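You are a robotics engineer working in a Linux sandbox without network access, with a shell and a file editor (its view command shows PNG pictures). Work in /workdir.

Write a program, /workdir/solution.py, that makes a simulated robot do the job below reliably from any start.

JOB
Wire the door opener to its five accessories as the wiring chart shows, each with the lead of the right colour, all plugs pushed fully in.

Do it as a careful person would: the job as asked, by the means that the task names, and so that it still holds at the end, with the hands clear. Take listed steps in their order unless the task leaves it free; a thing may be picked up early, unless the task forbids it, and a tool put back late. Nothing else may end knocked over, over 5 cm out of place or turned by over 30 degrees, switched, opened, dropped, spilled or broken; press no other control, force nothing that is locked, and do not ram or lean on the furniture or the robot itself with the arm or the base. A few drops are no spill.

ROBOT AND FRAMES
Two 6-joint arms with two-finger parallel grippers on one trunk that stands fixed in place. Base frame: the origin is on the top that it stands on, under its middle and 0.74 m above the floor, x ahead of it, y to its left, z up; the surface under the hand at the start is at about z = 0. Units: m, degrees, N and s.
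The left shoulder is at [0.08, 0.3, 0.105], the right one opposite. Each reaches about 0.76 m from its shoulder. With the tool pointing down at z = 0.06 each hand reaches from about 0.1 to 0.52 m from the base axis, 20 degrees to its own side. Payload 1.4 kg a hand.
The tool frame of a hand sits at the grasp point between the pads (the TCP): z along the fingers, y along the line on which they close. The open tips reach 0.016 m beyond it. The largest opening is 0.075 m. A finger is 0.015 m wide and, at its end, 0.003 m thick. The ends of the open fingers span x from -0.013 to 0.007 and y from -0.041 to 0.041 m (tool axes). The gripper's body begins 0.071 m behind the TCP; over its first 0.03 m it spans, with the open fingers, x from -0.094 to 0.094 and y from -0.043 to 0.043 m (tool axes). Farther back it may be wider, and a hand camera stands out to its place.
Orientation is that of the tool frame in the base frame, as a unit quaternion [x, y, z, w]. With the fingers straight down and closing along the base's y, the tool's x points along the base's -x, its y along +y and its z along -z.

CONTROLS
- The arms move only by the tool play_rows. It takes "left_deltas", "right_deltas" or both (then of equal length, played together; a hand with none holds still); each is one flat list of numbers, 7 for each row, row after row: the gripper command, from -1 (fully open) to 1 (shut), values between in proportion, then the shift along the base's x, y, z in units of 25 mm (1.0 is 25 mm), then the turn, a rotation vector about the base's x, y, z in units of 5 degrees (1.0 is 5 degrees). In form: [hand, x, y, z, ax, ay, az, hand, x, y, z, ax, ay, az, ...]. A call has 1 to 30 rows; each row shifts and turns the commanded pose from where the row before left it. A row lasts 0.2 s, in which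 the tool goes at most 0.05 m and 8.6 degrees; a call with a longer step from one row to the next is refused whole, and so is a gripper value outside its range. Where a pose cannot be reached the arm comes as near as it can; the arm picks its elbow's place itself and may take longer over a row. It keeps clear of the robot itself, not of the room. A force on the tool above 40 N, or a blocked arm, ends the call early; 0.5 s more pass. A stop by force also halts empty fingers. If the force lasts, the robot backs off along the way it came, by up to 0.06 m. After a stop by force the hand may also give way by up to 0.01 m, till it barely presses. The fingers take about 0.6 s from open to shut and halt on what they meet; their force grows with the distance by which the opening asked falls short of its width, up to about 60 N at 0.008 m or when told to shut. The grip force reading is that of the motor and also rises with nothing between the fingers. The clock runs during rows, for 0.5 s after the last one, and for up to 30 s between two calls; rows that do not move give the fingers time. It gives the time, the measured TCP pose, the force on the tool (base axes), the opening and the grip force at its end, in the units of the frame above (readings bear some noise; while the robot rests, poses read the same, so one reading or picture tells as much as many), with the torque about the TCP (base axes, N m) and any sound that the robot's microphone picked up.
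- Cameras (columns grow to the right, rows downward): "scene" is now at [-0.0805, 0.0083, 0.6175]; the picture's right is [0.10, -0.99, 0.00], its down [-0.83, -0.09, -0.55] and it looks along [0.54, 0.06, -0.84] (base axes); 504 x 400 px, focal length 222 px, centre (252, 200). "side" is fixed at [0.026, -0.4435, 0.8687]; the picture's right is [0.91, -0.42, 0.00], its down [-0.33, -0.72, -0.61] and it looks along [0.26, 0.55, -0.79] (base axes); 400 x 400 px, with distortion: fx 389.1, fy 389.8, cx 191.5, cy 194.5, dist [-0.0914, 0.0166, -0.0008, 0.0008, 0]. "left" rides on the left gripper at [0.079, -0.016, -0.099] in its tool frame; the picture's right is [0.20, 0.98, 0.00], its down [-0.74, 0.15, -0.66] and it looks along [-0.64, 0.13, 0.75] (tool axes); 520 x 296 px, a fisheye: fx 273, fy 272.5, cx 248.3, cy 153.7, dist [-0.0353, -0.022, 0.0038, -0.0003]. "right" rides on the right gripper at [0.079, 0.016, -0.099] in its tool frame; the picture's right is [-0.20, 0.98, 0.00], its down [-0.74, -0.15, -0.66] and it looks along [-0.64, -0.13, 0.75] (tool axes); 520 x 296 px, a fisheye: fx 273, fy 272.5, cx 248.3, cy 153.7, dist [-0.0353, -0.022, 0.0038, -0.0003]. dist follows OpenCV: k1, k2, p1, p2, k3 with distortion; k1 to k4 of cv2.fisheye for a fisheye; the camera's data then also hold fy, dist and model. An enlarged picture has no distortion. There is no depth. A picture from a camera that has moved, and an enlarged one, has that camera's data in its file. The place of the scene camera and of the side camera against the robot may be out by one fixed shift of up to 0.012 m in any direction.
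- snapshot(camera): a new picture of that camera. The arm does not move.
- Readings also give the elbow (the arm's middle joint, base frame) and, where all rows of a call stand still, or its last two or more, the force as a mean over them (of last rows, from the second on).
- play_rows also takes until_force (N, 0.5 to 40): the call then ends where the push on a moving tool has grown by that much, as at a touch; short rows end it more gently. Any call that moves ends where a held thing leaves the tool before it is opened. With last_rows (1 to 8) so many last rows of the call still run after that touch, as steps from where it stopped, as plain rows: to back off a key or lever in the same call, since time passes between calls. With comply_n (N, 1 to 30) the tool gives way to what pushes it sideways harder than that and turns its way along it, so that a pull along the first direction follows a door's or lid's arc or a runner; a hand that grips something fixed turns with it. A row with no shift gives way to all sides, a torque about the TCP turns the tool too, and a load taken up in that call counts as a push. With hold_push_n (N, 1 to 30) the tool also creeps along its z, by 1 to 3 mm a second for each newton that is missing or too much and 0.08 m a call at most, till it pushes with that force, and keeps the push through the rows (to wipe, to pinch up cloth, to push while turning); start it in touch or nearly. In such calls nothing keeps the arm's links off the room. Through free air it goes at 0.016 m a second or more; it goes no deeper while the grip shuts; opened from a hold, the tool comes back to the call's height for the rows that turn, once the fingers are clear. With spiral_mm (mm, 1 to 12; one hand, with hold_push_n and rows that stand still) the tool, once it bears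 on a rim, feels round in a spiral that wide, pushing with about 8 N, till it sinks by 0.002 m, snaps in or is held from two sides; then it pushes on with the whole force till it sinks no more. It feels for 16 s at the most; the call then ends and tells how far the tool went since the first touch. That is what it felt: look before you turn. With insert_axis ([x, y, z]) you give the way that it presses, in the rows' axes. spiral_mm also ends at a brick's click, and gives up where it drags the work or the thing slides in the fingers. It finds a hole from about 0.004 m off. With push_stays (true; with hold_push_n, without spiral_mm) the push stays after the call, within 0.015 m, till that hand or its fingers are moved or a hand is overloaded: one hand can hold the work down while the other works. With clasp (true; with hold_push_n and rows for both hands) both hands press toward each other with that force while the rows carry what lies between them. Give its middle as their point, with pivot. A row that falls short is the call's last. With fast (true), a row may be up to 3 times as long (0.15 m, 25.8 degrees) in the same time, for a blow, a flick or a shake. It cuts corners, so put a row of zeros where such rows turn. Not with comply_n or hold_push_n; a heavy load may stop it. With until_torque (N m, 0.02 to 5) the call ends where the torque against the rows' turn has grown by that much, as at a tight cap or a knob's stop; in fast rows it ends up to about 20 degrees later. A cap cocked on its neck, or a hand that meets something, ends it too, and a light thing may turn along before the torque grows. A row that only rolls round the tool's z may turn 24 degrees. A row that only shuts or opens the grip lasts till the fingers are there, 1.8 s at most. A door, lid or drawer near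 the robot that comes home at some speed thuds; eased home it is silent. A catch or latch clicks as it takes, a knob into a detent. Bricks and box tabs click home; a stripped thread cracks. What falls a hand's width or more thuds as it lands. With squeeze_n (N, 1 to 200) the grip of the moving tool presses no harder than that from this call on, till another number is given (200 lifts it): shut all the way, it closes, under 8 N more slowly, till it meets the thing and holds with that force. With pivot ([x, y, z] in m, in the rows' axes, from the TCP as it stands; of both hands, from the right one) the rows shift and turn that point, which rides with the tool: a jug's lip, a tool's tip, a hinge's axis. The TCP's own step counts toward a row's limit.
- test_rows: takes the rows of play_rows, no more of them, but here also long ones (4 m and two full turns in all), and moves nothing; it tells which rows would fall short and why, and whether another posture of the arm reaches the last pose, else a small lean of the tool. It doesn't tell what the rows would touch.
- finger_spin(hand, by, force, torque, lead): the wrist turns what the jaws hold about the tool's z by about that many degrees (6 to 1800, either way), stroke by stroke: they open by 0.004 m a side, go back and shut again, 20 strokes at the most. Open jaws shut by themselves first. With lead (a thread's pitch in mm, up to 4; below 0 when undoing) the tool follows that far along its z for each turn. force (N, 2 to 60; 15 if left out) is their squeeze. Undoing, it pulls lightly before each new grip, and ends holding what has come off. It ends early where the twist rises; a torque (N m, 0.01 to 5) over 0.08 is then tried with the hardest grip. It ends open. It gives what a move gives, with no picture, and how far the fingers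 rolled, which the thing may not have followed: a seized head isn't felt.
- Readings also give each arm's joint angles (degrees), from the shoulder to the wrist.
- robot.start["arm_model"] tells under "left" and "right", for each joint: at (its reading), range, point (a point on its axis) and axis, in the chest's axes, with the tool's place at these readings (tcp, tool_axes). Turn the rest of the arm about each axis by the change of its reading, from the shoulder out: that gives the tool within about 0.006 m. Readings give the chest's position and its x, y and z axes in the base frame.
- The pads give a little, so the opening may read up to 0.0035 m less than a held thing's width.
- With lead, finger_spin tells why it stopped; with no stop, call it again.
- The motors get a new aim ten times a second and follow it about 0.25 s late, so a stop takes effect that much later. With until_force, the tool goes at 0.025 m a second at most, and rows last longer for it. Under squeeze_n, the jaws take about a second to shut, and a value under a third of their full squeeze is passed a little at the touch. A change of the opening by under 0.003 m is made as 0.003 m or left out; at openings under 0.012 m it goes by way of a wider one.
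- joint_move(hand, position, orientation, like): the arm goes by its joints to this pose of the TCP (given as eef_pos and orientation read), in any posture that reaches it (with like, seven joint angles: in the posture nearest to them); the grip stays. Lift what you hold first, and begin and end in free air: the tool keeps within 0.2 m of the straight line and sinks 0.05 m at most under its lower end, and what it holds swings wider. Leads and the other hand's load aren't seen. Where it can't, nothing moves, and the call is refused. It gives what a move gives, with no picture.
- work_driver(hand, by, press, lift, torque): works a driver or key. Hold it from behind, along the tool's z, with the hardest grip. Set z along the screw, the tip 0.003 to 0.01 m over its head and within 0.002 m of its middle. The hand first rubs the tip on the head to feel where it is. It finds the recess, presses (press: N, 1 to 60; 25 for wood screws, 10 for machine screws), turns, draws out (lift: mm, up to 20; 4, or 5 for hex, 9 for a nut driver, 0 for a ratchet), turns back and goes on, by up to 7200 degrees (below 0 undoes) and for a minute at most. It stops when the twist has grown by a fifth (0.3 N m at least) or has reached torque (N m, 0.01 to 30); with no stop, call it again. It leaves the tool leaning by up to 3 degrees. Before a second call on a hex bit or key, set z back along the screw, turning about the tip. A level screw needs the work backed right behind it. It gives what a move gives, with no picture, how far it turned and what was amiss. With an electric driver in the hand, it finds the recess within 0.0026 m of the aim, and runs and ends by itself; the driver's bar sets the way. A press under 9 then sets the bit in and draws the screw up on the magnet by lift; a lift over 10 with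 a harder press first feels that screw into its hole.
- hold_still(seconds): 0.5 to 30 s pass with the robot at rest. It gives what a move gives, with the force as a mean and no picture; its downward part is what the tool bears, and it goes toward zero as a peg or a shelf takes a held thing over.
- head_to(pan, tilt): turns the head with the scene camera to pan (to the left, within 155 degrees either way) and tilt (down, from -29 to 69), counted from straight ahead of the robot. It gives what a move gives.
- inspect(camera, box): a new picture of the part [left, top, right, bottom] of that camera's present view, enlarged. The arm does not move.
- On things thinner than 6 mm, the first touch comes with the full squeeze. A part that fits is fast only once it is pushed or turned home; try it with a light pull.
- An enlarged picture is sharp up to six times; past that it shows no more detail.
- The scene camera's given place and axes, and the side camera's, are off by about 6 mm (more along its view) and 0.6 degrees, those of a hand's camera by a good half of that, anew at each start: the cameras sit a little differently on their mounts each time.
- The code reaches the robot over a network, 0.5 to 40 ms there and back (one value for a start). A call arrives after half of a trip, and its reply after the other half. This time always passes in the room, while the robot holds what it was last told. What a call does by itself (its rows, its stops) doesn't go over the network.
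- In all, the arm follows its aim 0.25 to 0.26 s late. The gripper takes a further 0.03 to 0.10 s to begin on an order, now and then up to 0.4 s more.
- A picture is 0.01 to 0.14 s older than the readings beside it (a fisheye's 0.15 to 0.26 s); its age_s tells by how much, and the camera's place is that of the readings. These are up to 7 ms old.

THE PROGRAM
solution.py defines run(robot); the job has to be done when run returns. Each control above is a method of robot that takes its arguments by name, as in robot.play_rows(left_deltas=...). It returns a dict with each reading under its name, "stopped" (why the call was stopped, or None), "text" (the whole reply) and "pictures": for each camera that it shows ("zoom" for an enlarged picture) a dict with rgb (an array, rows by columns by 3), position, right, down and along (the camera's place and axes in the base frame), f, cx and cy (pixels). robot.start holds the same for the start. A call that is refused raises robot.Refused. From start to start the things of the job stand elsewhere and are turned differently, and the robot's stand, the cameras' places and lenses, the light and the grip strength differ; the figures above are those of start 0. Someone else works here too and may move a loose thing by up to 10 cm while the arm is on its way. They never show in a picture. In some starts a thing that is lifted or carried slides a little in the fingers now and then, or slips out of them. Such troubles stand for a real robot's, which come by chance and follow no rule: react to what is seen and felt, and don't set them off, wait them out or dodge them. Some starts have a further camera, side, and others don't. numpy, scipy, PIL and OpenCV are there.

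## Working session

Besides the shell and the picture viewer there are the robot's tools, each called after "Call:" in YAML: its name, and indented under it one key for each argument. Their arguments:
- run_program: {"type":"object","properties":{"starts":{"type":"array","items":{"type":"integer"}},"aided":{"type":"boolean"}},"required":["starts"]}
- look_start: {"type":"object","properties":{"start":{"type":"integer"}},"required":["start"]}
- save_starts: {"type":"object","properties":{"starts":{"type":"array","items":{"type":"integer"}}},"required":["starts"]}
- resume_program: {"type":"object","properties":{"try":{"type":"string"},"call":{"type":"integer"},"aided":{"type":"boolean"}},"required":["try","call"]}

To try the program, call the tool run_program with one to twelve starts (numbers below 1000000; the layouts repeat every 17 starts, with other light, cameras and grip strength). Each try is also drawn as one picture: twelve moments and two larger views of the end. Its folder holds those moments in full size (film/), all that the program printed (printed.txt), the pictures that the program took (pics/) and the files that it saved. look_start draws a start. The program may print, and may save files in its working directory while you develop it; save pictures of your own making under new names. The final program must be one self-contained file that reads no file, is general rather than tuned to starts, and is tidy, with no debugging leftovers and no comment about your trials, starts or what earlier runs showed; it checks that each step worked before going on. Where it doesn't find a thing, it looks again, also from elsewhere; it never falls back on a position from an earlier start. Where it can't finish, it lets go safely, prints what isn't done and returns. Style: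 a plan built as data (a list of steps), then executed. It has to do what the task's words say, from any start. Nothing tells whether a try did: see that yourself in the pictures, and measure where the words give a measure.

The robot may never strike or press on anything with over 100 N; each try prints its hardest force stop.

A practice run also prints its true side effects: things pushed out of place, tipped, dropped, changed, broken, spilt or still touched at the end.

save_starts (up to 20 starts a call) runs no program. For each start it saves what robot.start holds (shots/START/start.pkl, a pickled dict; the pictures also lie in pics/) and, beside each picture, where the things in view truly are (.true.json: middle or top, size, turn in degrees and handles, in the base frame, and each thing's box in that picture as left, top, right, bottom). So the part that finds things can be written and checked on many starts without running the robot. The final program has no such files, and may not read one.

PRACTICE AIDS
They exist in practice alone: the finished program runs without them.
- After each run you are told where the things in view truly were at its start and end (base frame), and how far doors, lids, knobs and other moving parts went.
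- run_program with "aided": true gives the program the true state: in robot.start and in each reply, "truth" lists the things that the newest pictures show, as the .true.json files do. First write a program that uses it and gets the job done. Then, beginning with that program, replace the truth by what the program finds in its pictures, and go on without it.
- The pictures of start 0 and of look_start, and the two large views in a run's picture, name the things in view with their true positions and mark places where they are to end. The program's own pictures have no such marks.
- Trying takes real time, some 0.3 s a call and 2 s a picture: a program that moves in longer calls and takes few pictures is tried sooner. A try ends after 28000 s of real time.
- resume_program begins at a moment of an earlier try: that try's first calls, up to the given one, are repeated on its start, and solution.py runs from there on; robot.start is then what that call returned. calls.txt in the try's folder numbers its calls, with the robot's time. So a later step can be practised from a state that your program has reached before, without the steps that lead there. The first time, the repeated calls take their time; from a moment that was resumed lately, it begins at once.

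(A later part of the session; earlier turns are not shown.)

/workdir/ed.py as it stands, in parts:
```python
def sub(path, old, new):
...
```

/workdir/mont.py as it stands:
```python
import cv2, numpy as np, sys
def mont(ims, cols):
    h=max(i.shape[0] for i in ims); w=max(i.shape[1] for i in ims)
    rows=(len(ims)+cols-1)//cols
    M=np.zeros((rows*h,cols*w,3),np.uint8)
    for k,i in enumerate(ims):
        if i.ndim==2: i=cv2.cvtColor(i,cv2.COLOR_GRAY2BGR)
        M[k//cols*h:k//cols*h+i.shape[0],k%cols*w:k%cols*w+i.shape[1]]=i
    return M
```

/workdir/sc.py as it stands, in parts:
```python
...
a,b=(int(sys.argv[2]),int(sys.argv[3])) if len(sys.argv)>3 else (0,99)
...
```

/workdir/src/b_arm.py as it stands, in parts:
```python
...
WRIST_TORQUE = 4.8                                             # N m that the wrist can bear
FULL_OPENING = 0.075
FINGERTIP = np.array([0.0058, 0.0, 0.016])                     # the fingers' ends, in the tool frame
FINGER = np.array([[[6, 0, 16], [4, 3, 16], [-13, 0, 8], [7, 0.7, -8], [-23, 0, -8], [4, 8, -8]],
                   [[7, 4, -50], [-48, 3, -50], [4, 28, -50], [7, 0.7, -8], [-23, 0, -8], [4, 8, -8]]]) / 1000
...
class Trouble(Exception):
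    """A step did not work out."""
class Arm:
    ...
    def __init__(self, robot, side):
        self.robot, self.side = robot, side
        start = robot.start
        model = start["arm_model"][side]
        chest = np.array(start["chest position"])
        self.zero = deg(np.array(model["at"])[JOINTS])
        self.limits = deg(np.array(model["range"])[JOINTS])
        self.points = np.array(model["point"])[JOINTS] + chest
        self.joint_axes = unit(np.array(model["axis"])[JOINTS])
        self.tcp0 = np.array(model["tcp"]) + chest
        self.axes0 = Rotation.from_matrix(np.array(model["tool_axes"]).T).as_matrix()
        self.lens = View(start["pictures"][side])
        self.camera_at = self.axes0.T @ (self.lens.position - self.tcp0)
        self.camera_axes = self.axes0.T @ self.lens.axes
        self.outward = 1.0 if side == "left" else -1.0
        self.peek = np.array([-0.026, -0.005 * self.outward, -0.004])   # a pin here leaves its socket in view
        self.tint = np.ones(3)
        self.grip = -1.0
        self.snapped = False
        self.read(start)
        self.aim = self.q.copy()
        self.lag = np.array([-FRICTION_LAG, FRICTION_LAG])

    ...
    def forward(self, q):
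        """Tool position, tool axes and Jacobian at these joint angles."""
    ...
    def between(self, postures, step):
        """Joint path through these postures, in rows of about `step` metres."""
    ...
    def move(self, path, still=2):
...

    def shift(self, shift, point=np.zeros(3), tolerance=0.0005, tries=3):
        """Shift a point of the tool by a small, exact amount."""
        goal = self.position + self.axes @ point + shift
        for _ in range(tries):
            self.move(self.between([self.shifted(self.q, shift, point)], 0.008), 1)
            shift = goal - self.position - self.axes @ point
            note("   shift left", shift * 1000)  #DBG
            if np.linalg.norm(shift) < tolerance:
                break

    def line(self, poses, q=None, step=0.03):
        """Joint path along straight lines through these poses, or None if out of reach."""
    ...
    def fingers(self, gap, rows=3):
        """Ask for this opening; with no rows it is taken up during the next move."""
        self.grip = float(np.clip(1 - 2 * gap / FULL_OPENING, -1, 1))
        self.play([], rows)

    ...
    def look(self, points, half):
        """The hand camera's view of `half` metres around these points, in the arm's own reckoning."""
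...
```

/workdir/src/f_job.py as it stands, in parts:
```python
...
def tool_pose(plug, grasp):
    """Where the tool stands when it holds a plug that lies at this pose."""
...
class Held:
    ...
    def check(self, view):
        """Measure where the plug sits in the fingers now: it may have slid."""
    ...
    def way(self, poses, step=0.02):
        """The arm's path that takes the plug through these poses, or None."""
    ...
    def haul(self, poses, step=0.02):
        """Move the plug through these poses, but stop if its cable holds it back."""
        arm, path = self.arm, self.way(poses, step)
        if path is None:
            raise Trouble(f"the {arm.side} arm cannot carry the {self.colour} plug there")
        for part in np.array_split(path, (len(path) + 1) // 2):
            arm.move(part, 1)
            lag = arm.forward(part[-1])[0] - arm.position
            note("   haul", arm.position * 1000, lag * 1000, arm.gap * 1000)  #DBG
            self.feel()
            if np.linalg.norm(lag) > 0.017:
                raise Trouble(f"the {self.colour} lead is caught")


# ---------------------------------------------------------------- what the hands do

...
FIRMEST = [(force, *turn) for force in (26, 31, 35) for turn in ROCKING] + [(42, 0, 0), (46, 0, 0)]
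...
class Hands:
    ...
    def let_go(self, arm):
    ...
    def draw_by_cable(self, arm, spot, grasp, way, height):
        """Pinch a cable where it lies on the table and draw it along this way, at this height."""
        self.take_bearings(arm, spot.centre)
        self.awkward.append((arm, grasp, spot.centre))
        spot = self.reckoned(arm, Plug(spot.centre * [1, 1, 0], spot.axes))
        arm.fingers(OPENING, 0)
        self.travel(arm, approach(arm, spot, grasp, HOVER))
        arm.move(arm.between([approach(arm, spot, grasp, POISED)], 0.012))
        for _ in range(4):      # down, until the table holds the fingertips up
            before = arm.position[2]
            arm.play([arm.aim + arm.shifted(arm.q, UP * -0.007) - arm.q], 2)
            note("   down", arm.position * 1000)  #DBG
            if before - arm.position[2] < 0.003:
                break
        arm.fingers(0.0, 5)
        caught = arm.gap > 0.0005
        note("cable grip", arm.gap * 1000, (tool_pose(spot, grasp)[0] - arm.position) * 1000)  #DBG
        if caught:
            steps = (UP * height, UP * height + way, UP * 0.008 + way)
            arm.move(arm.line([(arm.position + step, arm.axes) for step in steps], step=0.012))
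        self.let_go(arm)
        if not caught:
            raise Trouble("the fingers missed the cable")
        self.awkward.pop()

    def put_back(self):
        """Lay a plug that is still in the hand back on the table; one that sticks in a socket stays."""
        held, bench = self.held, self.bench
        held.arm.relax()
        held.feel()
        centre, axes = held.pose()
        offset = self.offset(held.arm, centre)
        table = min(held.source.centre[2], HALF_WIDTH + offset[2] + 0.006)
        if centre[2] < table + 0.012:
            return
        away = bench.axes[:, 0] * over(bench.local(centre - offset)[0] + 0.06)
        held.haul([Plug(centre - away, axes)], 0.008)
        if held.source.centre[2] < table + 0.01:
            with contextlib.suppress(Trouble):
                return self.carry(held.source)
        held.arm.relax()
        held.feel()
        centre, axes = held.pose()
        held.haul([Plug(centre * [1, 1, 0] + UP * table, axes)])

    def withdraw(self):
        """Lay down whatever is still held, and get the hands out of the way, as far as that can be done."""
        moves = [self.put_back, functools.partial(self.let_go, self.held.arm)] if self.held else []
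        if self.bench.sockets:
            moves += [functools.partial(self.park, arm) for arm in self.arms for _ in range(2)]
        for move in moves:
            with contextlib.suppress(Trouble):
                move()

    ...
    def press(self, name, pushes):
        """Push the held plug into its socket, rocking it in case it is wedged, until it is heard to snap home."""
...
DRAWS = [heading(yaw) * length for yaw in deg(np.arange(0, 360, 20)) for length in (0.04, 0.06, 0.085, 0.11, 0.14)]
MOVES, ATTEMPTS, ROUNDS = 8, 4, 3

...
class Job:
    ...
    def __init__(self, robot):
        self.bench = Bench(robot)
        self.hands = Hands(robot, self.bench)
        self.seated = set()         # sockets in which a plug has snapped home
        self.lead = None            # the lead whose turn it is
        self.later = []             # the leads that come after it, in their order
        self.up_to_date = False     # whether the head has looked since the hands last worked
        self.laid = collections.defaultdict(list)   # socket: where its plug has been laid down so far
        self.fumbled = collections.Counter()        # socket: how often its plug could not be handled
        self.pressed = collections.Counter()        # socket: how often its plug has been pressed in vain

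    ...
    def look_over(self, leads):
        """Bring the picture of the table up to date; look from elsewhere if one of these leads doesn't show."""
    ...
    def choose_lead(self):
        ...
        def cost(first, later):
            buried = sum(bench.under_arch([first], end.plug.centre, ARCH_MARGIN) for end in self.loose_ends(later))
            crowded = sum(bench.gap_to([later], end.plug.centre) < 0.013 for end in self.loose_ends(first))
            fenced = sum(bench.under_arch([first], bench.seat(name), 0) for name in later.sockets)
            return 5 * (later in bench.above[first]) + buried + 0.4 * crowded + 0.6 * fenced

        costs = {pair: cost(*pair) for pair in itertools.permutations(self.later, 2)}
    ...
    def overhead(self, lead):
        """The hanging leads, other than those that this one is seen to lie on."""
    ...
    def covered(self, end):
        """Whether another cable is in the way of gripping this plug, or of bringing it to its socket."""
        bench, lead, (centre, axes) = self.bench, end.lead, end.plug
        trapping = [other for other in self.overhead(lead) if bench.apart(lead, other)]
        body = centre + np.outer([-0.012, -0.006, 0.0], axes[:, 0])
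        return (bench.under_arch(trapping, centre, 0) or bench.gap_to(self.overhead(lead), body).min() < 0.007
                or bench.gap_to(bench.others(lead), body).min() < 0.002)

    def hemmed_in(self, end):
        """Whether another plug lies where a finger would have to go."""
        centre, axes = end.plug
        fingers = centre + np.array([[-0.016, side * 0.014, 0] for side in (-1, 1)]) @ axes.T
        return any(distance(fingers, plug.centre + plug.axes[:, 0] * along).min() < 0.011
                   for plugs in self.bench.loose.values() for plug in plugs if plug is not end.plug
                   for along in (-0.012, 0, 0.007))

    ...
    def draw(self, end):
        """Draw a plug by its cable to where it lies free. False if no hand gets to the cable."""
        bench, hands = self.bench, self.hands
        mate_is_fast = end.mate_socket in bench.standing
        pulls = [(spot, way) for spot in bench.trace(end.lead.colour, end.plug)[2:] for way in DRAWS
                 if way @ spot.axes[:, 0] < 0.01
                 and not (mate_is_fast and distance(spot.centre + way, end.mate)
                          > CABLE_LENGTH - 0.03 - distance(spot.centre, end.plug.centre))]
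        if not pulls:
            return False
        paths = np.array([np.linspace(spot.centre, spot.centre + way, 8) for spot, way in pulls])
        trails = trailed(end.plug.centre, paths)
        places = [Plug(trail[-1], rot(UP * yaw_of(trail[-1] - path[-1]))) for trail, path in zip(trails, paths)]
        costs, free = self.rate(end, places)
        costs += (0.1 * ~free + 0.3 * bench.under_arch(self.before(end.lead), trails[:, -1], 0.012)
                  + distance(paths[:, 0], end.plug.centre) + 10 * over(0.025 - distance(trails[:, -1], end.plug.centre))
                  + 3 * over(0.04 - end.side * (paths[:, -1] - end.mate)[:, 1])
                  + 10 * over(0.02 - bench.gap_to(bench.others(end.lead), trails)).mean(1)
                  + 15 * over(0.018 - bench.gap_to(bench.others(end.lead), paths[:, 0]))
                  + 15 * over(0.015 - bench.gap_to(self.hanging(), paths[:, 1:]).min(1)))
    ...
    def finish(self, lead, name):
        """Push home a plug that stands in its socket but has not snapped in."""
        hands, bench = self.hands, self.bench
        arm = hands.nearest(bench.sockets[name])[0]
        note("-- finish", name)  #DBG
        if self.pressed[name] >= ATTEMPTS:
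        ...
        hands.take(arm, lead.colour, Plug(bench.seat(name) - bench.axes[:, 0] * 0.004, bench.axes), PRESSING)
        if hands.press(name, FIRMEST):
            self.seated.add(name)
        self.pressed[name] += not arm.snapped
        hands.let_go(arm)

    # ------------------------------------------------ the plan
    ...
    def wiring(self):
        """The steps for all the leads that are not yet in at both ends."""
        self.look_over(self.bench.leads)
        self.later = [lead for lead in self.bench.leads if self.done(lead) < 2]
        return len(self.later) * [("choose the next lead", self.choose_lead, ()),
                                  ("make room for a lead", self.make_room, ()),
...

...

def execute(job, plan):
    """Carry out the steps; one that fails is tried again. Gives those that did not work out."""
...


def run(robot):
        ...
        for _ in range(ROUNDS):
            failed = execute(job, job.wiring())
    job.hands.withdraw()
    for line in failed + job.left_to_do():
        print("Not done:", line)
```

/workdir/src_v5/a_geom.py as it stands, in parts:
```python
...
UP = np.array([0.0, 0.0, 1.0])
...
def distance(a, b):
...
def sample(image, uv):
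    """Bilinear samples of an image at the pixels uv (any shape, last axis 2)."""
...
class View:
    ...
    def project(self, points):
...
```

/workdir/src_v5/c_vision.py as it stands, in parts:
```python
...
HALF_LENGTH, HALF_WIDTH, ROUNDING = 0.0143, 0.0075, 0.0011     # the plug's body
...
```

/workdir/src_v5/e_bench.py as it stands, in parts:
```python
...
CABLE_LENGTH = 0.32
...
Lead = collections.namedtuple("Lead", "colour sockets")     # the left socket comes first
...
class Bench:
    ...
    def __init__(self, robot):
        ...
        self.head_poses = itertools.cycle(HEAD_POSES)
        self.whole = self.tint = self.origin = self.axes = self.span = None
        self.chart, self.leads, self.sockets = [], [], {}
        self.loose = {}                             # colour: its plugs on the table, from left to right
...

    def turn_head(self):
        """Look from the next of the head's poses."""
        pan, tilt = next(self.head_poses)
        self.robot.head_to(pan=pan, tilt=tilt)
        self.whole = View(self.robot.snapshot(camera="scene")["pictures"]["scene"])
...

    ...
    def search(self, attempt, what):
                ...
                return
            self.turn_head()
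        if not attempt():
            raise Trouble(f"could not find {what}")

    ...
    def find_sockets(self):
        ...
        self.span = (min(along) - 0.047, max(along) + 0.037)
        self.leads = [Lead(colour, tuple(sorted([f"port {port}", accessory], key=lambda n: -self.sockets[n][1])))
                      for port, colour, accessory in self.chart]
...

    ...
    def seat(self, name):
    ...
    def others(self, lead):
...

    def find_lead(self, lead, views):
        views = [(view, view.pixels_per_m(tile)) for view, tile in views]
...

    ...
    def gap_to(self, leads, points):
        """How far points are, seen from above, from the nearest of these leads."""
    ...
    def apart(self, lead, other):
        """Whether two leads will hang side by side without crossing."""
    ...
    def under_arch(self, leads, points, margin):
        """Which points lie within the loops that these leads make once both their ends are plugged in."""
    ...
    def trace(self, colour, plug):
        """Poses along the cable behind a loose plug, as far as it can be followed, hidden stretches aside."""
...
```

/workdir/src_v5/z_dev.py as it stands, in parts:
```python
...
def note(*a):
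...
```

```bash
cd /workdir && cp -r src src_v6 && cat > p5.py <<'EOF'
from ed import *
sub(B, '''    def shift(self, shift, point=np.zeros(3), tolerance=0.0005, tries=3):''', '''    def tow(self, path):
        """Move along a path with a cable in tow, but stop if that holds the hand back."""
        if path is None:
            raise Trouble(f"the {self.side} arm cannot take the lead there")
        for part in np.array_split(path, (len(path) + 1) // 2):
            self.move(part, 1)
            note("   haul", self.position * 1000, (self.forward(part[-1])[0] - self.position) * 1000, self.gap * 1000)  #DBG
            if distance(self.forward(part[-1])[0], self.position) > 0.017:
                raise Trouble("the lead is caught")
            yield

    def shift(self, shift, point=np.zeros(3), tolerance=0.0005, tries=3):'''.replace('''tow(self, path):''','''tow(self, path, check=lambda: None):''').replace('''            if distance(self.forward(part[-1])[0], self.position) > 0.017:
                raise Trouble("the lead is caught")
            yield
''','''            check()
            if distance(self.forward(part[-1])[0], self.position) > 0.017:
                raise Trouble("the lead is caught")
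'''))
between(F, '''        """Move the plug through these poses, but stop if its cable holds it back."""''', '''# ---------------------------------------------------------------- what the hands do''', '''        """Move the plug through these poses, unless it slips or its cable holds it back."""
        self.arm.tow(self.way(poses, step), self.feel)


''')
between(F, '''        caught = arm.gap > 0.0005''', '''    def put_back(self):''', '''        note("cable grip", arm.gap * 1000, (tool_pose(spot, grasp)[0] - arm.position) * 1000)  #DBG
        if arm.gap < 0.0005:
            raise Trouble("the fingers missed the cable")
        steps = (UP * height, UP * height + way, UP * 0.008 + way)
        arm.tow(arm.line([(arm.position + step, arm.axes) for step in steps], step=0.012))
        self.let_go(arm)
        self.awkward.pop()

''')
sub(F, '''        moves = [self.put_back, functools.partial(self.let_go, self.held.arm)] if self.held else []
''', '''        moves = [self.put_back] if self.held else []
        moves += [functools.partial(self.let_go, arm) for arm in self.arms if arm.grip == SHUT]
''')
sub(B, '''FULL_OPENING = 0.075
''', '''FULL_OPENING = 0.075
OPEN, SHUT = -1.0, 1.0                                         # the gripper's commands
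''')
sub(B, "self.grip = -1.0", "self.grip = OPEN")
sub(B, "1 - 2 * gap / FULL_OPENING, -1, 1)", "1 - 2 * gap / FULL_OPENING, OPEN, SHUT)")
between(F, '''        trapping = [other for other in self.overhead(lead) if bench.apart(lead, other)]''', '''    def hemmed_in(self, end):''', '''        trapping, margin = self.overhead(lead), 0.012
        if end.mate_socket in bench.standing:   # its own cable then arches over the others, and needs less room
            trapping, margin = [other for other in trapping if bench.apart(lead, other)], 0.0
        body = centre + np.outer([-0.012, -0.006, 0.0], axes[:, 0])
        return (bench.under_arch(trapping, centre, margin)
                or bench.gap_to(self.overhead(lead), body).min() < max(margin, 0.007)
                or bench.gap_to(bench.others(lead), body).min() < 0.002)

''')
sub(F, '''            return 5 * (later in bench.above[first]) + buried + 0.4 * crowded + 0.6 * fenced
''', '''            nested = all(bench.under_arch([later], bench.seat(name), 0) for name in first.sockets)
            return 5 * (later in bench.above[first]) + 2 * nested + buried + 0.4 * crowded + 0.3 * fenced
''')
between(F, '''        mate_is_fast = end.mate_socket in bench.standing''', '''        if not pulls:''', '''        pulls = [(spot, way) for spot in bench.trace(end.lead.colour, end.plug)[2:] for way in DRAWS
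                 if way @ spot.axes[:, 0] < 0.01]
        if end.mate_socket in bench.standing:   # neither pinch the stretch that hangs from that socket nor pull it taut
            hanging = (end.mate - np.outer(np.linspace(0, 0.1, 8), bench.axes[:, 0])) * [1, 1, 0]
            pulls = [(spot, way) for spot, way in pulls if distance(hanging, spot.centre).min() > 0.025
                     and distance(spot.centre + way, end.mate) + 1.2 * distance(spot.centre, end.plug.centre)
                     < CABLE_LENGTH - 0.03]
''')
# seating check
sub(E, '''        self.whole = self.tint = self.origin = self.axes = self.span = None
''', '''        self.head_pose = self.surveyed_from = None  # where the head is, and where it was for finding the sockets
        self.whole = self.tint = self.origin = self.axes = self.span = None
''')
sub(E, '''    def turn_head(self):
        """Look from the next of the head's poses."""
        pan, tilt = next(self.head_poses)
''', '''    def turn_head(self, pose):
        pan, tilt = self.head_pose = pose
''')
sub(E, "            self.turn_head()\n", "            self.turn_head(next(self.head_poses))\n")
sub(E, '''        self.leads = [Lead(colour, tuple(''', '''        self.surveyed_from = self.head_pose
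        self.leads = [Lead(colour, tuple(''')
sub(E, '''    def find_lead(self, lead, views):''', '''    def stand_off(self, colour, name):
        """How far before its socket a plug's body ends: where its colour stops, along the middle of its top."""
        socket, depths = self.sockets[name], np.arange(-0.016, 0.004, 0.0002)
        view = self.look(socket, 0.0)
        top = np.array([[[x, y, HALF_WIDTH] for x in depths] for y in np.linspace(-0.003, 0.003, 5)])
        profile = sample(view.image, view.project(socket + top @ self.axes.T)).mean(0) / self.tint
        profile, share = (profile, 0.225) if colour == "white" else (profile - profile.mean(1, keepdims=True), 0.45)
        own = profile[:20].mean(0)
        return -depths[np.argmax(distance(profile, own) > share * np.linalg.norm(own))]

    def proud(self, names):
        """Those of these sockets whose plug stands farther out than most of them."""
        if self.head_pose != self.surveyed_from:
            self.turn_head(self.surveyed_from)
        gaps = {name: self.stand_off(lead.colour, name) for lead in self.leads for name in lead.sockets if name in names}
        note("stand-off", *[x for n in gaps for x in (n, gaps[n] * 1000)])  #DBG
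        return {name for name in gaps if gaps[name] > np.median(list(gaps.values())) + 0.0013}

    def find_lead(self, lead, views):''')
sub(F, '''        self.lead = None            # the lead whose turn it is
''', '''        self.loosened = set()       # sockets whose plug has been seen to stand proud after that
        self.lead = None            # the lead whose turn it is
''')
sub(F, '''        if hands.press(name, FIRMEST):
            self.seated.add(name)
        self.pressed[name] += not arm.snapped
        hands.let_go(arm)
''', '''        if hands.press(name, FIRMEST) or name in self.loosened:     # one that is barely out makes no sound
            self.seated.add(name)
        self.pressed[name] += not arm.snapped
        hands.let_go(arm)

    def check_seating(self):
        """Look closely at the plugs that have snapped in: a tug at a cable may have drawn one out again."""
        self.look_over(self.bench.leads)
        self.loosened = self.bench.proud(self.seated)
        self.seated -= self.loosened
''')
between(F, '''        return len(self.later) * [("choose the next lead", self.choose_lead, ()),''', '''def execute(job, plan):''', '''        one_lead = [("choose the next lead", self.choose_lead, ()),
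                    ("make room for a lead", self.make_room, ()),
                    ("plug in a lead's one end", self.plug_in, (1,)),
                    ("make room for a lead", self.make_room, ()),
                    ("plug in a lead's other end", self.plug_in, (2,))]
        return len(self.later) * one_lead + [("check that the plugs are fully in", self.check_seating, ())]

    def left_to_do(self):
        return [f"the {lead.colour} lead is not plugged fully into {name}"
                for lead in self.bench.leads for name in lead.sockets if name not in self.seated]


''')
sub(F, '''            failed = execute(job, job.wiring())
''', '''            failed = execute(job, job.wiring())
            if not job.left_to_do():
                return
''')
sub(F, "MOVES, ATTEMPTS, ROUNDS = 8, 4, 3", "MOVES, ATTEMPTS, ROUNDS = 8, 4, 4")
EOF
python3 p5.py && ./mk.sh && grep -n "def tow" -A12 src/b_arm.py && grep -n "def haul" -A8 src/f_job.py && tail -15 src/f_job.py; cat ov.py
```

```text
205:    def tow(self, path, check=lambda: None):
206-        """Move along a path with a cable in tow, but stop if that holds the hand back."""
207-        if path is None:
208-            raise Trouble(f"the {self.side} arm cannot take the lead there")
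209-        for part in np.array_split(path, (len(path) + 1) // 2):
210-            self.move(part, 1)
211-            note("   haul", self.position * 1000, (self.forward(part[-1])[0] - self.position) * 1000, self.gap * 1000)  #DBG
212-            check()
213-            if distance(self.forward(part[-1])[0], self.position) > 0.017:
214-                raise Trouble("the lead is caught")
215-
216-    def shift(self, shift, point=np.zeros(3), tolerance=0.0005, tries=3):
217-        """Shift a point of the tool by a small, exact amount."""
124:    def haul(self, poses, step=0.02):
125-        """Move the plug through these poses, unless it slips or its cable holds it back."""
126-        self.arm.tow(self.way(poses, step), self.feel)
127-
128-
129-# ---------------------------------------------------------------- what the hands do
130-
131-LOW_CARRY, HIGH_CARRY = 0.035, 0.075    # over the bare table, and over cables that hang from sockets
132-REACH = 0.52                            # farther out an arm sags and sticks
            failed.append(f"could not {title}: {reason}")
    return failed


def run(robot):
    job = Job(robot)
    failed = execute(job, job.preparation())
    if not failed:
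        for _ in range(ROUNDS):
            failed = execute(job, job.wiring())
            if not job.left_to_do():
                return
    job.hands.withdraw()
    for line in failed + job.left_to_do():
        print("Not done:", line)
import sys,glob,re
for run in sys.argv[1:]:
  for d in sorted(glob.glob('runs/'+run+'*'),key=lambda s:int(s.split('start')[1])):
    out=[];t=0
    for l in open(d+'/notes.txt'):
        w=l.split()
        if l.startswith('=='): t=int(float(w[-1]))
        elif l.startswith('-- connect'): out.append('%s>%s%s'%(w[2][0].upper(),''.join(x[0] for x in w[3:-1]),w[-1][0]))
        elif l.startswith('-- finish'): out.append('FIN')
        elif l.startswith(('-- shift','-- draw')):
            v=[[int(float(x)) for x in s.split()[:2]] for s in re.findall(r'\[([^\]]*)\]',l)]
            out.append('%s:%s%s(%d,%d>%d,%d)'%(w[1][:2],w[2][0],'l' if ' left ' in l else 'r',*v[0],*v[2]))
        elif l.startswith('   MISS'): out.append('m')
        elif l.startswith('TROUBLE'): out.append('\n   !!'+l[8:].strip()+' |')
        elif l.startswith('Traceback'): out.append('CRASH')
    print(d[5:],t,' '.join(out))
```

Call:
run_program:
  starts: [49,48,37,38,40,42]

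```text
start 49: the program ran to its end; ended at 1165 s after 1418 calls; force stops 0; side effects: none; picture: runs/028_start49/film.png
truly, at the start (base frame, m): yellow lead middle [0.23, 0.301, 0.003]; yellow plug middle [0.293, 0.214, 0.008], turned -117.0 degrees; yellow plug middle [0.338, 0.303, 0.008], turned -116.0 degrees; white lead middle [0.181, 0.378, 0.004]; white plug middle [0.288, 0.361, 0.008], turned -72.0 degrees; white plug middle [0.255, 0.456, 0.008], turned -71.0 degrees; red lead middle [0.231, 0.062, 0.004]; red plug middle [0.333, 0.099, 0.008], turned -97.0 degrees; red plug middle [0.319, 0.0, 0.008], turned -98.0 degrees; purple lead middle [0.271, 0.097, 0.003]; purple plug middle [0.36, 0.158, 0.008], turned -83.0 degrees; purple plug middle [0.371, 0.058, 0.008], turned -83.0 degrees; orange lead middle [0.23, -0.209, 0.003]; orange plug middle [0.315, -0.144, 0.008], turned -80.0 degrees; orange plug middle [0.332, -0.242, 0.008], turned -80.0 degrees; wiring chart middle [0.659, 0.158, 0.168], turned -89.0 degrees
truly, at the end (base frame, m): yellow lead middle [0.325, 0.274, 0.031]; yellow plug middle [0.401, 0.16, 0.045], turned -90.0 degrees; yellow plug middle [0.401, 0.39, 0.044], turned -90.0 degrees; white lead middle [0.309, 0.248, 0.022]; white plug middle [0.401, 0.2, 0.045], turned -90.0 degrees; white plug middle [0.401, 0.295, 0.045], turned -90.0 degrees; red lead middle [0.313, 0.0, 0.024]; red plug middle [0.401, 0.08, 0.045], turned -90.0 degrees; red plug middle [0.401, -0.08, 0.045], turned -90.0 degrees; purple lead middle [0.32, -0.06, 0.03]; purple plug middle [0.401, 0.04, 0.045], turned -90.0 degrees; purple plug middle [0.4, -0.165, 0.046], turned -90.0 degrees; orange lead middle [0.333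, -0.128, 0.034]; orange plug middle [0.4, -0.001, 0.045], turned -88.0 degrees; orange plug middle [0.401, -0.255, 0.045], turned -91.0 degrees

start 48: the program ran to its end; ended at 838 s after 1004 calls; force stops 0; side effects: none; picture: runs/028_start48/film.png
truly, at the start (base frame, m): yellow lead middle [0.254, 0.028, 0.004]; yellow plug middle [0.355, -0.004, 0.008], turned -78.0 degrees; yellow plug middle [0.339, 0.096, 0.008], turned -79.0 degrees; white lead middle [0.214, 0.284, 0.003]; white plug middle [0.322, 0.277, 0.008], turned -66.0 degrees; white plug middle [0.281, 0.368, 0.008], turned -66.0 degrees; red lead middle [0.185, -0.184, 0.003]; red plug middle [0.236, -0.089, 0.008], turned -56.0 degrees; red plug middle [0.292, -0.172, 0.008], turned -56.0 degrees; purple lead middle [0.216, 0.018, 0.003]; purple plug middle [0.316, 0.053, 0.008], turned -99.0 degrees; purple plug middle [0.305, -0.046, 0.008], turned -97.0 degrees; orange lead middle [0.26, -0.242, 0.003]; orange plug middle [0.356, -0.176, 0.008], turned -95.0 degrees; orange plug middle [0.348, -0.276, 0.008], turned -95.0 degrees; wiring chart middle [0.649, 0.028, 0.168], turned -87.0 degrees
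truly, at the end (base frame, m): yellow lead middle [0.325, 0.175, 0.028]; yellow plug middle [0.401, 0.06, 0.045], turned -91.0 degrees; yellow plug middle [0.4, 0.29, 0.044], turned -89.0 degrees; white lead middle [0.308, 0.148, 0.025]; white plug middle [0.401, 0.1, 0.045], turned -90.0 degrees; white plug middle [0.4, 0.195, 0.044], turned -90.0 degrees; red lead middle [0.313, -0.101, 0.025]; red plug middle [0.4, -0.02, 0.045], turned -89.0 degrees; red plug middle [0.4, -0.18, 0.045], turned -90.0 degrees; purple lead middle [0.319, -0.162, 0.033]; purple plug middle [0.401, -0.06, 0.045], turned -90.0 degrees; purple plug middle [0.4, -0.265, 0.046], turned -90.0 degrees; orange lead middle [0.334, -0.231, 0.035]; orange plug middle [0.401, -0.101, 0.045], turned -88.0 degrees; orange plug middle [0.401, -0.355, 0.045], turned -91.0 degrees

start 37: the program ran to its end; ended at 839 s after 992 calls; force stops 1, the hardest at 40 N; side effects: none; picture: runs/028_start37/film.png
truly, at the start (base frame, m): yellow lead middle [0.156, -0.044, 0.004]; yellow plug middle [0.263, -0.055, 0.008], turned -68.0 degrees; yellow plug middle [0.226, 0.038, 0.008], turned -68.0 degrees; white lead middle [0.256, 0.277, 0.003]; white plug middle [0.363, 0.265, 0.008], turned -69.0 degrees; white plug middle [0.326, 0.358, 0.008], turned -69.0 degrees; red lead middle [0.245, -0.202, 0.003]; red plug middle [0.35, -0.179, 0.008], turned -106.0 degrees; red plug middle [0.323, -0.276, 0.008], turned -106.0 degrees; purple lead middle [0.247, -0.038, 0.003]; purple plug middle [0.333, 0.033, 0.008], turned -88.0 degrees; purple plug middle [0.337, -0.067, 0.008], turned -88.0 degrees; orange lead middle [0.207, -0.372, 0.003]; orange plug middle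 [0.306, -0.332, 0.008], turned -96.0 degrees; orange plug middle [0.296, -0.431, 0.008], turned -96.0 degrees; wiring chart middle [0.649, 0.009, 0.168], turned -88.0 degrees
truly, at the end (base frame, m): yellow lead middle [0.328, 0.124, 0.021]; yellow plug middle [0.401, 0.01, 0.045], turned -91.0 degrees; yellow plug middle [0.4, 0.24, 0.044], turned -89.0 degrees; white lead middle [0.308, 0.098, 0.021]; white plug middle [0.4, 0.05, 0.044], turned -90.0 degrees; white plug middle [0.4, 0.145, 0.044], turned -90.0 degrees; red lead middle [0.313, -0.15, 0.025]; red plug middle [0.401, -0.07, 0.045], turned -90.0 degrees; red plug middle [0.401, -0.23, 0.045], turned -90.0 degrees; purple lead middle [0.322, -0.221, 0.032]; purple plug middle [0.401, -0.11, 0.045], turned -90.0 degrees; purple plug middle [0.401, -0.315, 0.045], turned -89.0 degrees; orange lead middle [0.334, -0.277, 0.034]; orange plug middle [0.401, -0.15, 0.045], turned -90.0 degrees; orange plug middle [0.401, -0.405, 0.045], turned -91.0 degrees

start 38: the program ran to its end; ended at 859 s after 1021 calls; force stops 0; side effects: none; picture: runs/028_start38/film.png
truly, at the start (base frame, m): yellow lead middle [0.216, 0.188, 0.003]; yellow plug middle [0.277, 0.1, 0.008], turned -117.0 degrees; yellow plug middle [0.323, 0.189, 0.008], turned -117.0 degrees; white lead middle [0.255, 0.331, 0.003]; white plug middle [0.349, 0.279, 0.008], turned -91.0 degrees; white plug middle [0.351, 0.379, 0.008], turned -91.0 degrees; red lead middle [0.253, -0.115, 0.003]; red plug middle [0.357, -0.086, 0.008], turned -102.0 degrees; red plug middle [0.336, -0.184, 0.008], turned -102.0 degrees; purple lead middle [0.266, 0.073, 0.003]; purple plug middle [0.367, 0.109,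 0.008], turned -98.0 degrees; purple plug middle [0.353, 0.01, 0.008], turned -98.0 degrees; orange lead middle [0.2, -0.253, 0.003]; orange plug middle [0.306, -0.269, 0.008], turned -126.0 degrees; orange plug middle [0.247, -0.349, 0.008], turned -126.0 degrees; wiring chart middle [0.636, 0.037, 0.168], turned -90.0 degrees
truly, at the end (base frame, m): yellow lead middle [0.325, 0.175, 0.028]; yellow plug middle [0.401, 0.06, 0.045], turned -91.0 degrees; yellow plug middle [0.4, 0.29, 0.044], turned -90.0 degrees; white lead middle [0.308, 0.147, 0.026]; white plug middle [0.401, 0.1, 0.045], turned -90.0 degrees; white plug middle [0.401, 0.195, 0.045], turned -90.0 degrees; red lead middle [0.313, -0.1, 0.025]; red plug middle [0.401, -0.02, 0.045], turned -90.0 degrees; red plug middle [0.4, -0.18, 0.045], turned -90.0 degrees; purple lead middle [0.319, -0.163, 0.031]; purple plug middle [0.401, -0.06, 0.045], turned -90.0 degrees; purple plug middle [0.4, -0.265, 0.044], turned -90.0 degrees; orange lead middle [0.334, -0.227, 0.034]; orange plug middle [0.401, -0.1, 0.045], turned -90.0 degrees; orange plug middle [0.401, -0.355, 0.045], turned -91.0 degrees

start 40: the program ran to its end; ended at 886 s after 1152 calls; force stops 0; side effects: none; picture: runs/028_start40/film.png
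truly, at the start (base frame, m): yellow lead middle [0.242, 0.136, 0.003]; yellow plug middle [0.342, 0.094, 0.008], turned -85.0 degrees; yellow plug middle [0.333, 0.194, 0.008], turned -85.0 degrees; white lead middle [0.181, 0.329, 0.003]; white plug middle [0.26, 0.256, 0.008], turned -105.0 degrees; white plug middle [0.286, 0.353, 0.008], turned -105.0 degrees; red lead middle [0.2, -0.095, 0.003]; red plug middle [0.281, -0.024, 0.008], turned -77.0 degrees; red plug middle [0.304, -0.121, 0.008], turned -77.0 degrees; purple lead middle [0.247, 0.062, 0.004]; purple plug middle [0.325, 0.135, 0.008], turned -74.0 degrees; purple plug middle [0.352, 0.039, 0.008], turned -74.0 degrees; orange lead middle [0.229, -0.364, 0.003]; orange plug middle [0.293, -0.278, 0.008], turned -64.0 degrees; orange plug middle [0.336, -0.368, 0.008], turned -64.0 degrees; wiring chart middle [0.651, 0.017, 0.168], turned -92.0 degrees
truly, at the end (base frame, m): yellow lead middle [0.326, 0.175, 0.027]; yellow plug middle [0.401, 0.06, 0.045], turned -90.0 degrees; yellow plug middle [0.4, 0.29, 0.044], turned -90.0 degrees; white lead middle [0.308, 0.148, 0.026]; white plug middle [0.4, 0.1, 0.044], turned -90.0 degrees; white plug middle [0.401, 0.195, 0.045], turned -90.0 degrees; red lead middle [0.313, -0.1, 0.025]; red plug middle [0.401, -0.02, 0.045], turned -90.0 degrees; red plug middle [0.401, -0.18, 0.045], turned -90.0 degrees; purple lead middle [0.319, -0.163, 0.029]; purple plug middle [0.401, -0.06, 0.045], turned -90.0 degrees; purple plug middle [0.401, -0.265, 0.045], turned -90.0 degrees; orange lead middle [0.333, -0.227, 0.036]; orange plug middle [0.401, -0.1, 0.044], turned -90.0 degrees; orange plug middle [0.401, -0.355, 0.045], turned -91.0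 degrees

start 42: the program ran to its end; ended at 794 s after 943 calls; force stops 0; side effects: none; picture: runs/028_start42/film.png
truly, at the start (base frame, m): yellow lead middle [0.189, -0.023, 0.004]; yellow plug middle [0.286, -0.073, 0.008], turned -88.0 degrees; yellow plug middle [0.282, 0.029, 0.008], turned -92.0 degrees; white lead middle [0.181, 0.259, 0.003]; white plug middle [0.273, 0.204, 0.008], turned -94.0 degrees; white plug middle [0.279, 0.303, 0.008], turned -94.0 degrees; red lead middle [0.181, -0.218, 0.003]; red plug middle [0.254, -0.139, 0.008], turned -71.0 degrees; red plug middle [0.288, -0.234, 0.008], turned -71.0 degrees; purple lead middle [0.257, 0.045, 0.003]; purple plug middle [0.356, 0.086, 0.008], turned -95.0 degrees; purple plug middle [0.347, -0.014, 0.008], turned -95.0 degrees; orange lead middle [0.243, -0.462, 0.003]; orange plug middle [0.292, -0.366, 0.008], turned -55.0 degrees; orange plug middle [0.35, -0.448, 0.008], turned -55.0 degrees; wiring chart middle [0.641, -0.111, 0.168], turned -95.0 degrees
truly, at the end (base frame, m): yellow lead middle [0.326, 0.125, 0.028]; yellow plug middle [0.401, 0.01, 0.045], turned -91.0 degrees; yellow plug middle [0.4, 0.24, 0.044], turned -89.0 degrees; white lead middle [0.308, 0.097, 0.024]; white plug middle [0.401, 0.05, 0.045], turned -90.0 degrees; white plug middle [0.4, 0.145, 0.044], turned -90.0 degrees; red lead middle [0.313, -0.15, 0.024]; red plug middle [0.401, -0.07, 0.045], turned -90.0 degrees; red plug middle [0.401, -0.23, 0.045], turned -90.0 degrees; purple lead middle [0.319, -0.213, 0.028]; purple plug middle [0.401, -0.11, 0.045], turned -90.0 degrees; purple plug middle [0.4, -0.315, 0.044], turned -90.0 degrees; orange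 lead middle [0.334, -0.277, 0.035]; orange plug middle [0.401, -0.15, 0.045], turned -90.0 degrees; orange plug middle [0.401, -0.405, 0.045], turned -91.0 degrees
```

```bash
cd /workdir && python3 ov.py 028; grep -h "stand-off" runs/028*/notes.txt | sed 's/port /p/g; s/BEAM //g; s/BACKUP //; s/WALL //'
```

```text
028_start37 838 sh:wl(365,273>237,125) Y>p2r sh:yr(236,79>337,100) Y>BSl sh:pr(334,-61>200,-112) R>WBr R>p4r O>BBr O>p6r P>p5r P>Kr sh:wl(280,308>350,287) W>BRl 
   !!670 the white plug has turned in the fingers | W>p1l W>BRl 
   !!771 the white plug has turned in the fingers | W>BRl
028_start38 857 sh:wl(346,284>300,325) Y>p2l Y>BSl sh:pl(349,13>250,0) R>WBr R>p4r sh:or(242,-347>312,-325) O>BBr O>p6r dr:pl(364,111>266,145) sh:pr(248,-14>212,-150) P>p5r sh:pr(227,-168>250,-200) P>Kr sh:wl(299,324>237,137) W>BRl W>p1l
028_start40 884 R>p4r R>WBr sh:pl(357,39>262,0) sh:pl(330,135>350,50) sh:pr(264,-12>225,-150) P>p5r sh:pr(244,-169>350,-225) P>Kr Y>p2l m Y>BSl sh:wl(268,257>250,100) sh:wl(265,296>250,212) W>p1l W>BRl O>BBr sh:or(300,-274>312,-300) 
   !!813 the right arm could not make its move | O>p6r
028_start42 792 Y>p2r Y>BSl R>p4r R>WBr dr:pl(363,98>270,107) sh:pr(261,0>200,-150) P>p5r sh:pr(202,-191>325,-275) P>Kr sh:wl(279,220>237,112) sh:wl(262,283>275,237) W>p1l W>BRl O>BBr O>p6r
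028_start48 836 sh:wl(313,277>237,125) Y>p2l Y>BSl sh:wl(255,335>312,325) W>BRl W>p1l sh:pr(297,-47>250,0) R>p4r sh:or(348,-177>337,-225) R>WBr O>BBr O>p6r sh:pr(259,-7>212,-162) P>p5r sh:pr(238,-180>250,-200) P>Kr
028_start49 1163 sh:wl(298,373>350,262) W>BRl W>p1l R>p4l R>WBr O>BBr O>p6r dr:pl(377,65>226,96) sh:pl(213,158>350,137) dr:pl(261,51>220,69) P>p5l sh:pl(218,-57>250,-87) sh:pl(242,-96>262,-125) dr:pr(324,-103>267,-73) P>Kr 
   !!707 the purple plug is not where it was seen | dr:pl(306,-45>242,-10) dr:pl(276,-22>229,1) P>Kr dr:yl(346,310>306,329) dr:yl(300,221>231,250) Y>p2l m dr:yl(264,298>242,260) dr:yl(158,249>166,206) sh:yl(185,233>200,200) sh:yl(212,206>350,350) Y>BSl
stand-off RECEIVER 2.20 p1 1.60 SENDER 2.40 p2 1.40 p4 0.80 BUTTON 1.00 p5 1.60 KEYPAD 1.60 p6 1.20 BATTERY 1.40
stand-off RECEIVER 2.00 p1 0.60 SENDER 1.80 p2 1.40 p4 1.00 BUTTON 0.80 p5 1.60 KEYPAD 1.80 p6 1.00 BATTERY 1.40
stand-off RECEIVER 2.80 p1 1.60 SENDER 2.20 p2 1.60 p4 1.40 BUTTON 1.20 p5 1.60 KEYPAD 1.00 p6 1.60 BATTERY 1.20
stand-off RECEIVER 1.80 p1 1.40 SENDER 2.40 p2 1.00 p4 1.00 BUTTON 0.80 p5 1.00 KEYPAD 1.80 p6 1.20 BATTERY 1.00
stand-off RECEIVER 1.40 p1 1.00 SENDER 1.20 p2 0.60 p4 1.00 BUTTON 1.20 p5 0.80 KEYPAD 1.00 p6 1.20 BATTERY 0.80
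stand-off RECEIVER 1.40 p1 1.40 SENDER 1.80 p2 1.00 p4 1.00 BUTTON 1.00 p5 1.60 KEYPAD 0.80 p6 1.00 BATTERY 0.60
```

```bash
cd /workdir && awk '/-- connect white BEAM/{c++} c==1' runs/028_start37/notes.txt | cut -c1-170 | grep -v "shift left" | head -60; cat nv.py
```

```text
-- connect white BEAM RECEIVER left
jump [-0.0  0.2 -0.7  0.4  0.2 -0.3]
  [view 182] sight BEAM RECEIVER
sight BEAM RECEIVER [6.8 6.4 2.8] [0.0 2.4 0.1] 1.00
  [view 183] find white
find 0.90 [-0.8 -5.5  3.0] [341.0 289.7  -7.7] [-0.3  7.2 -1.1] 0.97
  [view 184] track white
track [ 2.7 -1.7  2.8] [ 0.9  6.1 -1.3] 0.91
   error [18.7 -0.2 -3.4]
  [view 185] track white
track [-0.3  1.1  2.1] [ 0.9  7.3 -1.0] 0.91
   error [-2.1  0.5 -2.4]
  [view 186] track white
track [-1.2  0.1 -1.2] [ 1.0  7.6 -1.0] 0.88
   error [-0.1  0.4  0.0]
grip 14.00 [-5.7  0.0 19.1] [0.0 1.8 0.0] err [-0.1  0.4  0.0]
   haul [328.5 289.0  26.8] [-3.9  0.2 -1.3] 14.00
   haul [325.9 289.2  38.1] [-1.3 -0.0 -0.6] 14.00
  [view 187] lifted white
   foreign 0.00
   haul [328.3 288.9  72.0] [-2.4  0.3 -0.2] 14.00
   haul [334.3 250.9  71.0] [-0.4 -0.4  0.7] 14.00
   haul [342.3 211.3  72.2] [-0.4  0.5 -0.6] 14.00
   haul [348.1 174.0  71.5] [ 1.8 -0.8 -0.0] 14.00
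   haul [351.3 155.0  57.3] [ 2.6 -1.2  0.9] 14.00
   haul [354.0 154.1  45.4] [-0.1 -0.3 -0.5] 14.00
  [view 188] aim BEAM RECEIVER
   slid? 0.52 0.91
   held [-10.2   0.8  29.7] [ 0.0 21.7 -0.2] 0.91
   ring 1 [ 3.7 -2.0  1.9] 0.75 tip [-21.8  -2.0 -20.5] 
  [view 189] aim BEAM RECEIVER
   held [-9.9  1.2 30.4] [-0.1 22.5  0.0] 0.86
   ring 0 [-0.2  0.0 -0.5] 0.03 tip [-9.7 -2.8 -0.0] 
TROUBLE 670 the white plug has turned in the fingers
   haul [349.0 154.0  63.1] [-0.3 -0.5  0.5] 14.00
   haul [333.7 153.5  64.5] [ 0.3  0.1 -0.9] 14.00
   haul [333.7 154.1  32.5] [ 0.0 -0.6  0.7] 14.00
   haul [332.9 152.8  17.3] [0.8 0.7 0.3] 14.00
== plug in a lead's one end 687.90
  [view 190] scene
  [view 191] scene
  [view 192] scene
  [view 193] scene
  [view 194] scene
  [view 195] scene
scan w/y p/r o/r p/o ['BACKUP BATTERY', 'BEAM SENDER', 'KEYPAD', 'WALL BUTTON', 'port 2', 'port 4', 'port 5', 'port 6'] | white [339.1 142.4] -36 [226.4  80.3] -48 | yell
-- ends BEAM RECEIVER 0.00 False False port 1 0.00 False False
-- connect white port 1 left
jump [-0.1 -0.5  0.4 -0.0  0.5 -0.0]
  [view 196] sight port 1
sight port 1 [4.8 4.2 3.5] [ 0.0  3.3 -0.1] 1.00
  [view 197] find white
find 0.90 [ 1.2  0.7 -1.6] [235.6  92.3  -6.0] [  0.5   6.8 -44.6] 0.92
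  [view 198] track white
track [ 2.9 -1.5  1.6] [  3.5   5.8 -43.0] 0.97
   error [19.6 -0.6 -3.9]
  [view 199] track white
track [-0.0 -1.4  3.0] [  3.4   5.8 -43.1] 0.97
   error [ 1.2 -0.6  1.0]
grip 14.00 [-7.5 -0.0 19.0] [0.0 1.5 0.0] err [ 1.2 -0.6  1.0]
import sys,re
# nv.py RUN t0 t1 [-v]: notes between the steps starting at these times
run=sys.argv[1]; t0,t1=float(sys.argv[2]),float(sys.argv[3]); v='-v' in sys.argv
t=0
for l in open('runs/'+run+'/notes.txt'):
    if l.startswith('=='): t=float(l.split()[-1])
    if t0<=t<=t1:
        if not v and (re.match(r'\s*(shift left|\[view \d+\] scene)',l)): continue
        print(l.rstrip()[:260])
```

```bash
cd /workdir && grep -B22 -A6 "^TROUBLE" runs/028_start40/notes.txt | grep -v "view\|shift left" | cut -c1-200; echo; grep -B10 -A10 "^TROUBLE" runs/028_start49/notes.txt | grep -v "scene\|shift left" | cut -c1-330
```

```text
track [-1.7  0.2 -1.1] [-1.0  1.1 28.2] 0.94
   error [-2.0  0.2 -1.5]
track [ 1.4 -0.3  1.2] [-1.2  0.5 28.2] 0.89
   error [ 1.8 -1.8  2.2]
track [ 2.0 -0.4  1.6] [-1.3  0.3 28.2] 0.89
   error [ 1.5 -1.6  1.9]
grip 14.30 [-2.4 -0.0 14.5] [0.0 0.2 0.0] err [ 1.5 -1.6  1.9]
   haul [ 286.9 -280.5   35.9] [-1.3 -1.6 -0.7] 14.30
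   haul [ 286.9 -282.1   48.6] [-1.3  0.0 -1.4] 13.90
   foreign 0.02
   haul [ 288.7 -282.9   85.5] [-1.8  0.8  1.7] 13.90
   haul [ 290.4 -287.8   86.2] [ 0.9 -1.8  1.0] 13.90
   haul [ 296.0 -296.6   88.3] [-0.4 -0.4 -1.1] 13.90
   haul [ 297.4 -300.1   71.4] [ 0.4 -0.7 -0.4] 13.90
   haul [ 296.9 -301.3   39.1] [ 0.9  0.5 -0.3] 13.90
   haul [ 297.1 -300.2   22.3] [ 0.7 -0.6  0.4] 13.90
STOP right None [ 273.7 -299.6   44.9] [ 0.6 -1.0 -4.2] True
TROUBLE 813 the right arm could not make its move
   refused would fall short: row 1, 2, 3, 4 (row 1: the arm would meet the robot's body; short by 0.012 m and 0.0 degrees
   refused would fall short: row 1, 2, 3, 4, 5 (row 1: the arm would meet the robot's body; short by 0.012 m and 0.0 degr
   refused would fall short: row 1, 2, 3, 4, 5, 6 (row 1: the arm would meet the robot's body; short by 0.012 m and 0.0 d
   refused would fall short: row 1, 2, 3, 4, 5, 6, 7, 8 (row 1: the arm would meet the robot's body; short by 0.012 m and
   refused would fall short: row 1, 2, 3, 4, 5, 6, 7, 8, 9, 10 (row 1: the arm would meet the robot's body; short by 0.01
== plug in a lead's other end 820.30

   error [14.8 -0.5 -8.2]
  [view 187] track purple
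track [ 3.3 -2.2  0.4] [ 2.6  0.4 -9.3] 0.67
   error [ 3.3 -1.5 -2.2]
  [view 188] track purple
track [ 0.0 -0.2 -0.5] [ 2.9  0.0 -9.1] 0.62
  [view 189] find purple
find 0.44 [-13.3  -3.4  -7.5] [287.9 -43.1   5.6] [ 17.9  -6.2 -38.8] 0.34
TROUBLE 707 the purple plug is not where it was seen
== plug in a lead's other end 715.40
scan w/y p/r o/r r/p ['BACKUP BATTERY', 'BEAM RECEIVER', 'WALL BUTTON', 'port 1', 'port 4', 'port 5', 'port 6'] | white | yellow [345.1 311.1] -24 [300.3 221.5] -24 | red | purple [306.4 -45.3] -12 | orange
-- ends KEYPAD 0 True False
-- draw purple [306.4 -45.3   7.5] left [15.0  0.0] [242.7 -10.2   7.5] [-30.6  25.7   0.0] [272.8 -24.6   7.5] 0.87 False
```

```bash
cd /workdir && python3 sc.py 028_start49 && cat sc.py
```

```text
27
# sc.py RUN [first last]: the scans of a run as top-down mosaics, one per scan, with the step that followed
import sys,pickle,re,numpy as np,cv2
import solution as S
from mont import mont
run='runs/'+sys.argv[1]
st,calls,views=pickle.load(open(run+'/log.pkl','rb'))
lines=open(run+'/notes.txt').read().split('\n')
scans=[];cur=[]
for i,l in enumerate(lines):
    m=re.match(r'\s*\[view (\d+)\] scene',l)
    if m: cur.append(int(m.group(1)))
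    elif l.startswith('scan'):
        nxt=next((x for x in lines[i+1:] if x.startswith(('-- shift','-- draw','-- connect','-- finish','-- lift','scan'))),'')
        if not nxt.startswith('scan'): scans.append((cur[-8:] if len(cur)==8 else cur[-6:],nxt))
        cur=[]
a,b=(int(sys.argv[2]),int(sys.argv[3])) if len(sys.argv)>3 else (0,99)
px=0.002 if min(b,len(scans)-1)-a>5 else 0.00135
X,Y=np.meshgrid(np.arange(0.45,0.08,-px),np.arange(0.5,-0.5,-px),indexing='ij')
P=np.dstack([X,Y,np.full_like(X,0.005)])
ims=[]
for n,(ks,nxt) in enumerate(scans):
    if not a<=n<=b: continue
    out=np.zeros(X.shape+(3,),np.uint8);best=np.full(X.shape,9.0)
    for k in ks:
        v=views[k];view=S.View.__new__(S.View);view.__dict__.update(v['state']);img=cv2.imdecode(v['jpg'],1)
        uv=view.project(P);d=np.abs(uv/view.size-0.5).max(-1);ok=(d<0.5)&(d<best)
        out[ok]=S.sample(img,uv)[ok];best[ok]=d[ok]
    nums=[[float(x) for x in g.split()] for g in re.findall(r'\[([-\d. ]+)\]',nxt)]
    to=lambda p:(int((0.5-p[1]/1000)/px),int((0.45-p[0]/1000)/px))
    if nxt.startswith('-- shift'): cv2.arrowedLine(out,to(nums[0]),to(nums[2]),(0,255,0),1,cv2.LINE_AA,0,0.1)
    if nxt.startswith('-- draw'): cv2.arrowedLine(out,to(nums[2]),to(np.add(nums[2],nums[3])),(255,255,0),1,cv2.LINE_AA,0,0.1)
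    cv2.putText(out,'%d %s'%(n,re.sub(r'\[.*?\]','',nxt[3:])[:34]),(3,out.shape[0]-5),0,0.45,(0,255,255),1,cv2.LINE_AA)
    ims.append(out)
cv2.imwrite('v/a.png',mont(ims,3 if px==0.002 else 2));print(len(scans))
```

```bash
cd /workdir && python3 sc.py 028_start49 5 26; python3 -c "
import cv2; print(cv2.imread('v/a.png').shape)"
```

```text
27
(1480, 1500, 3)
```

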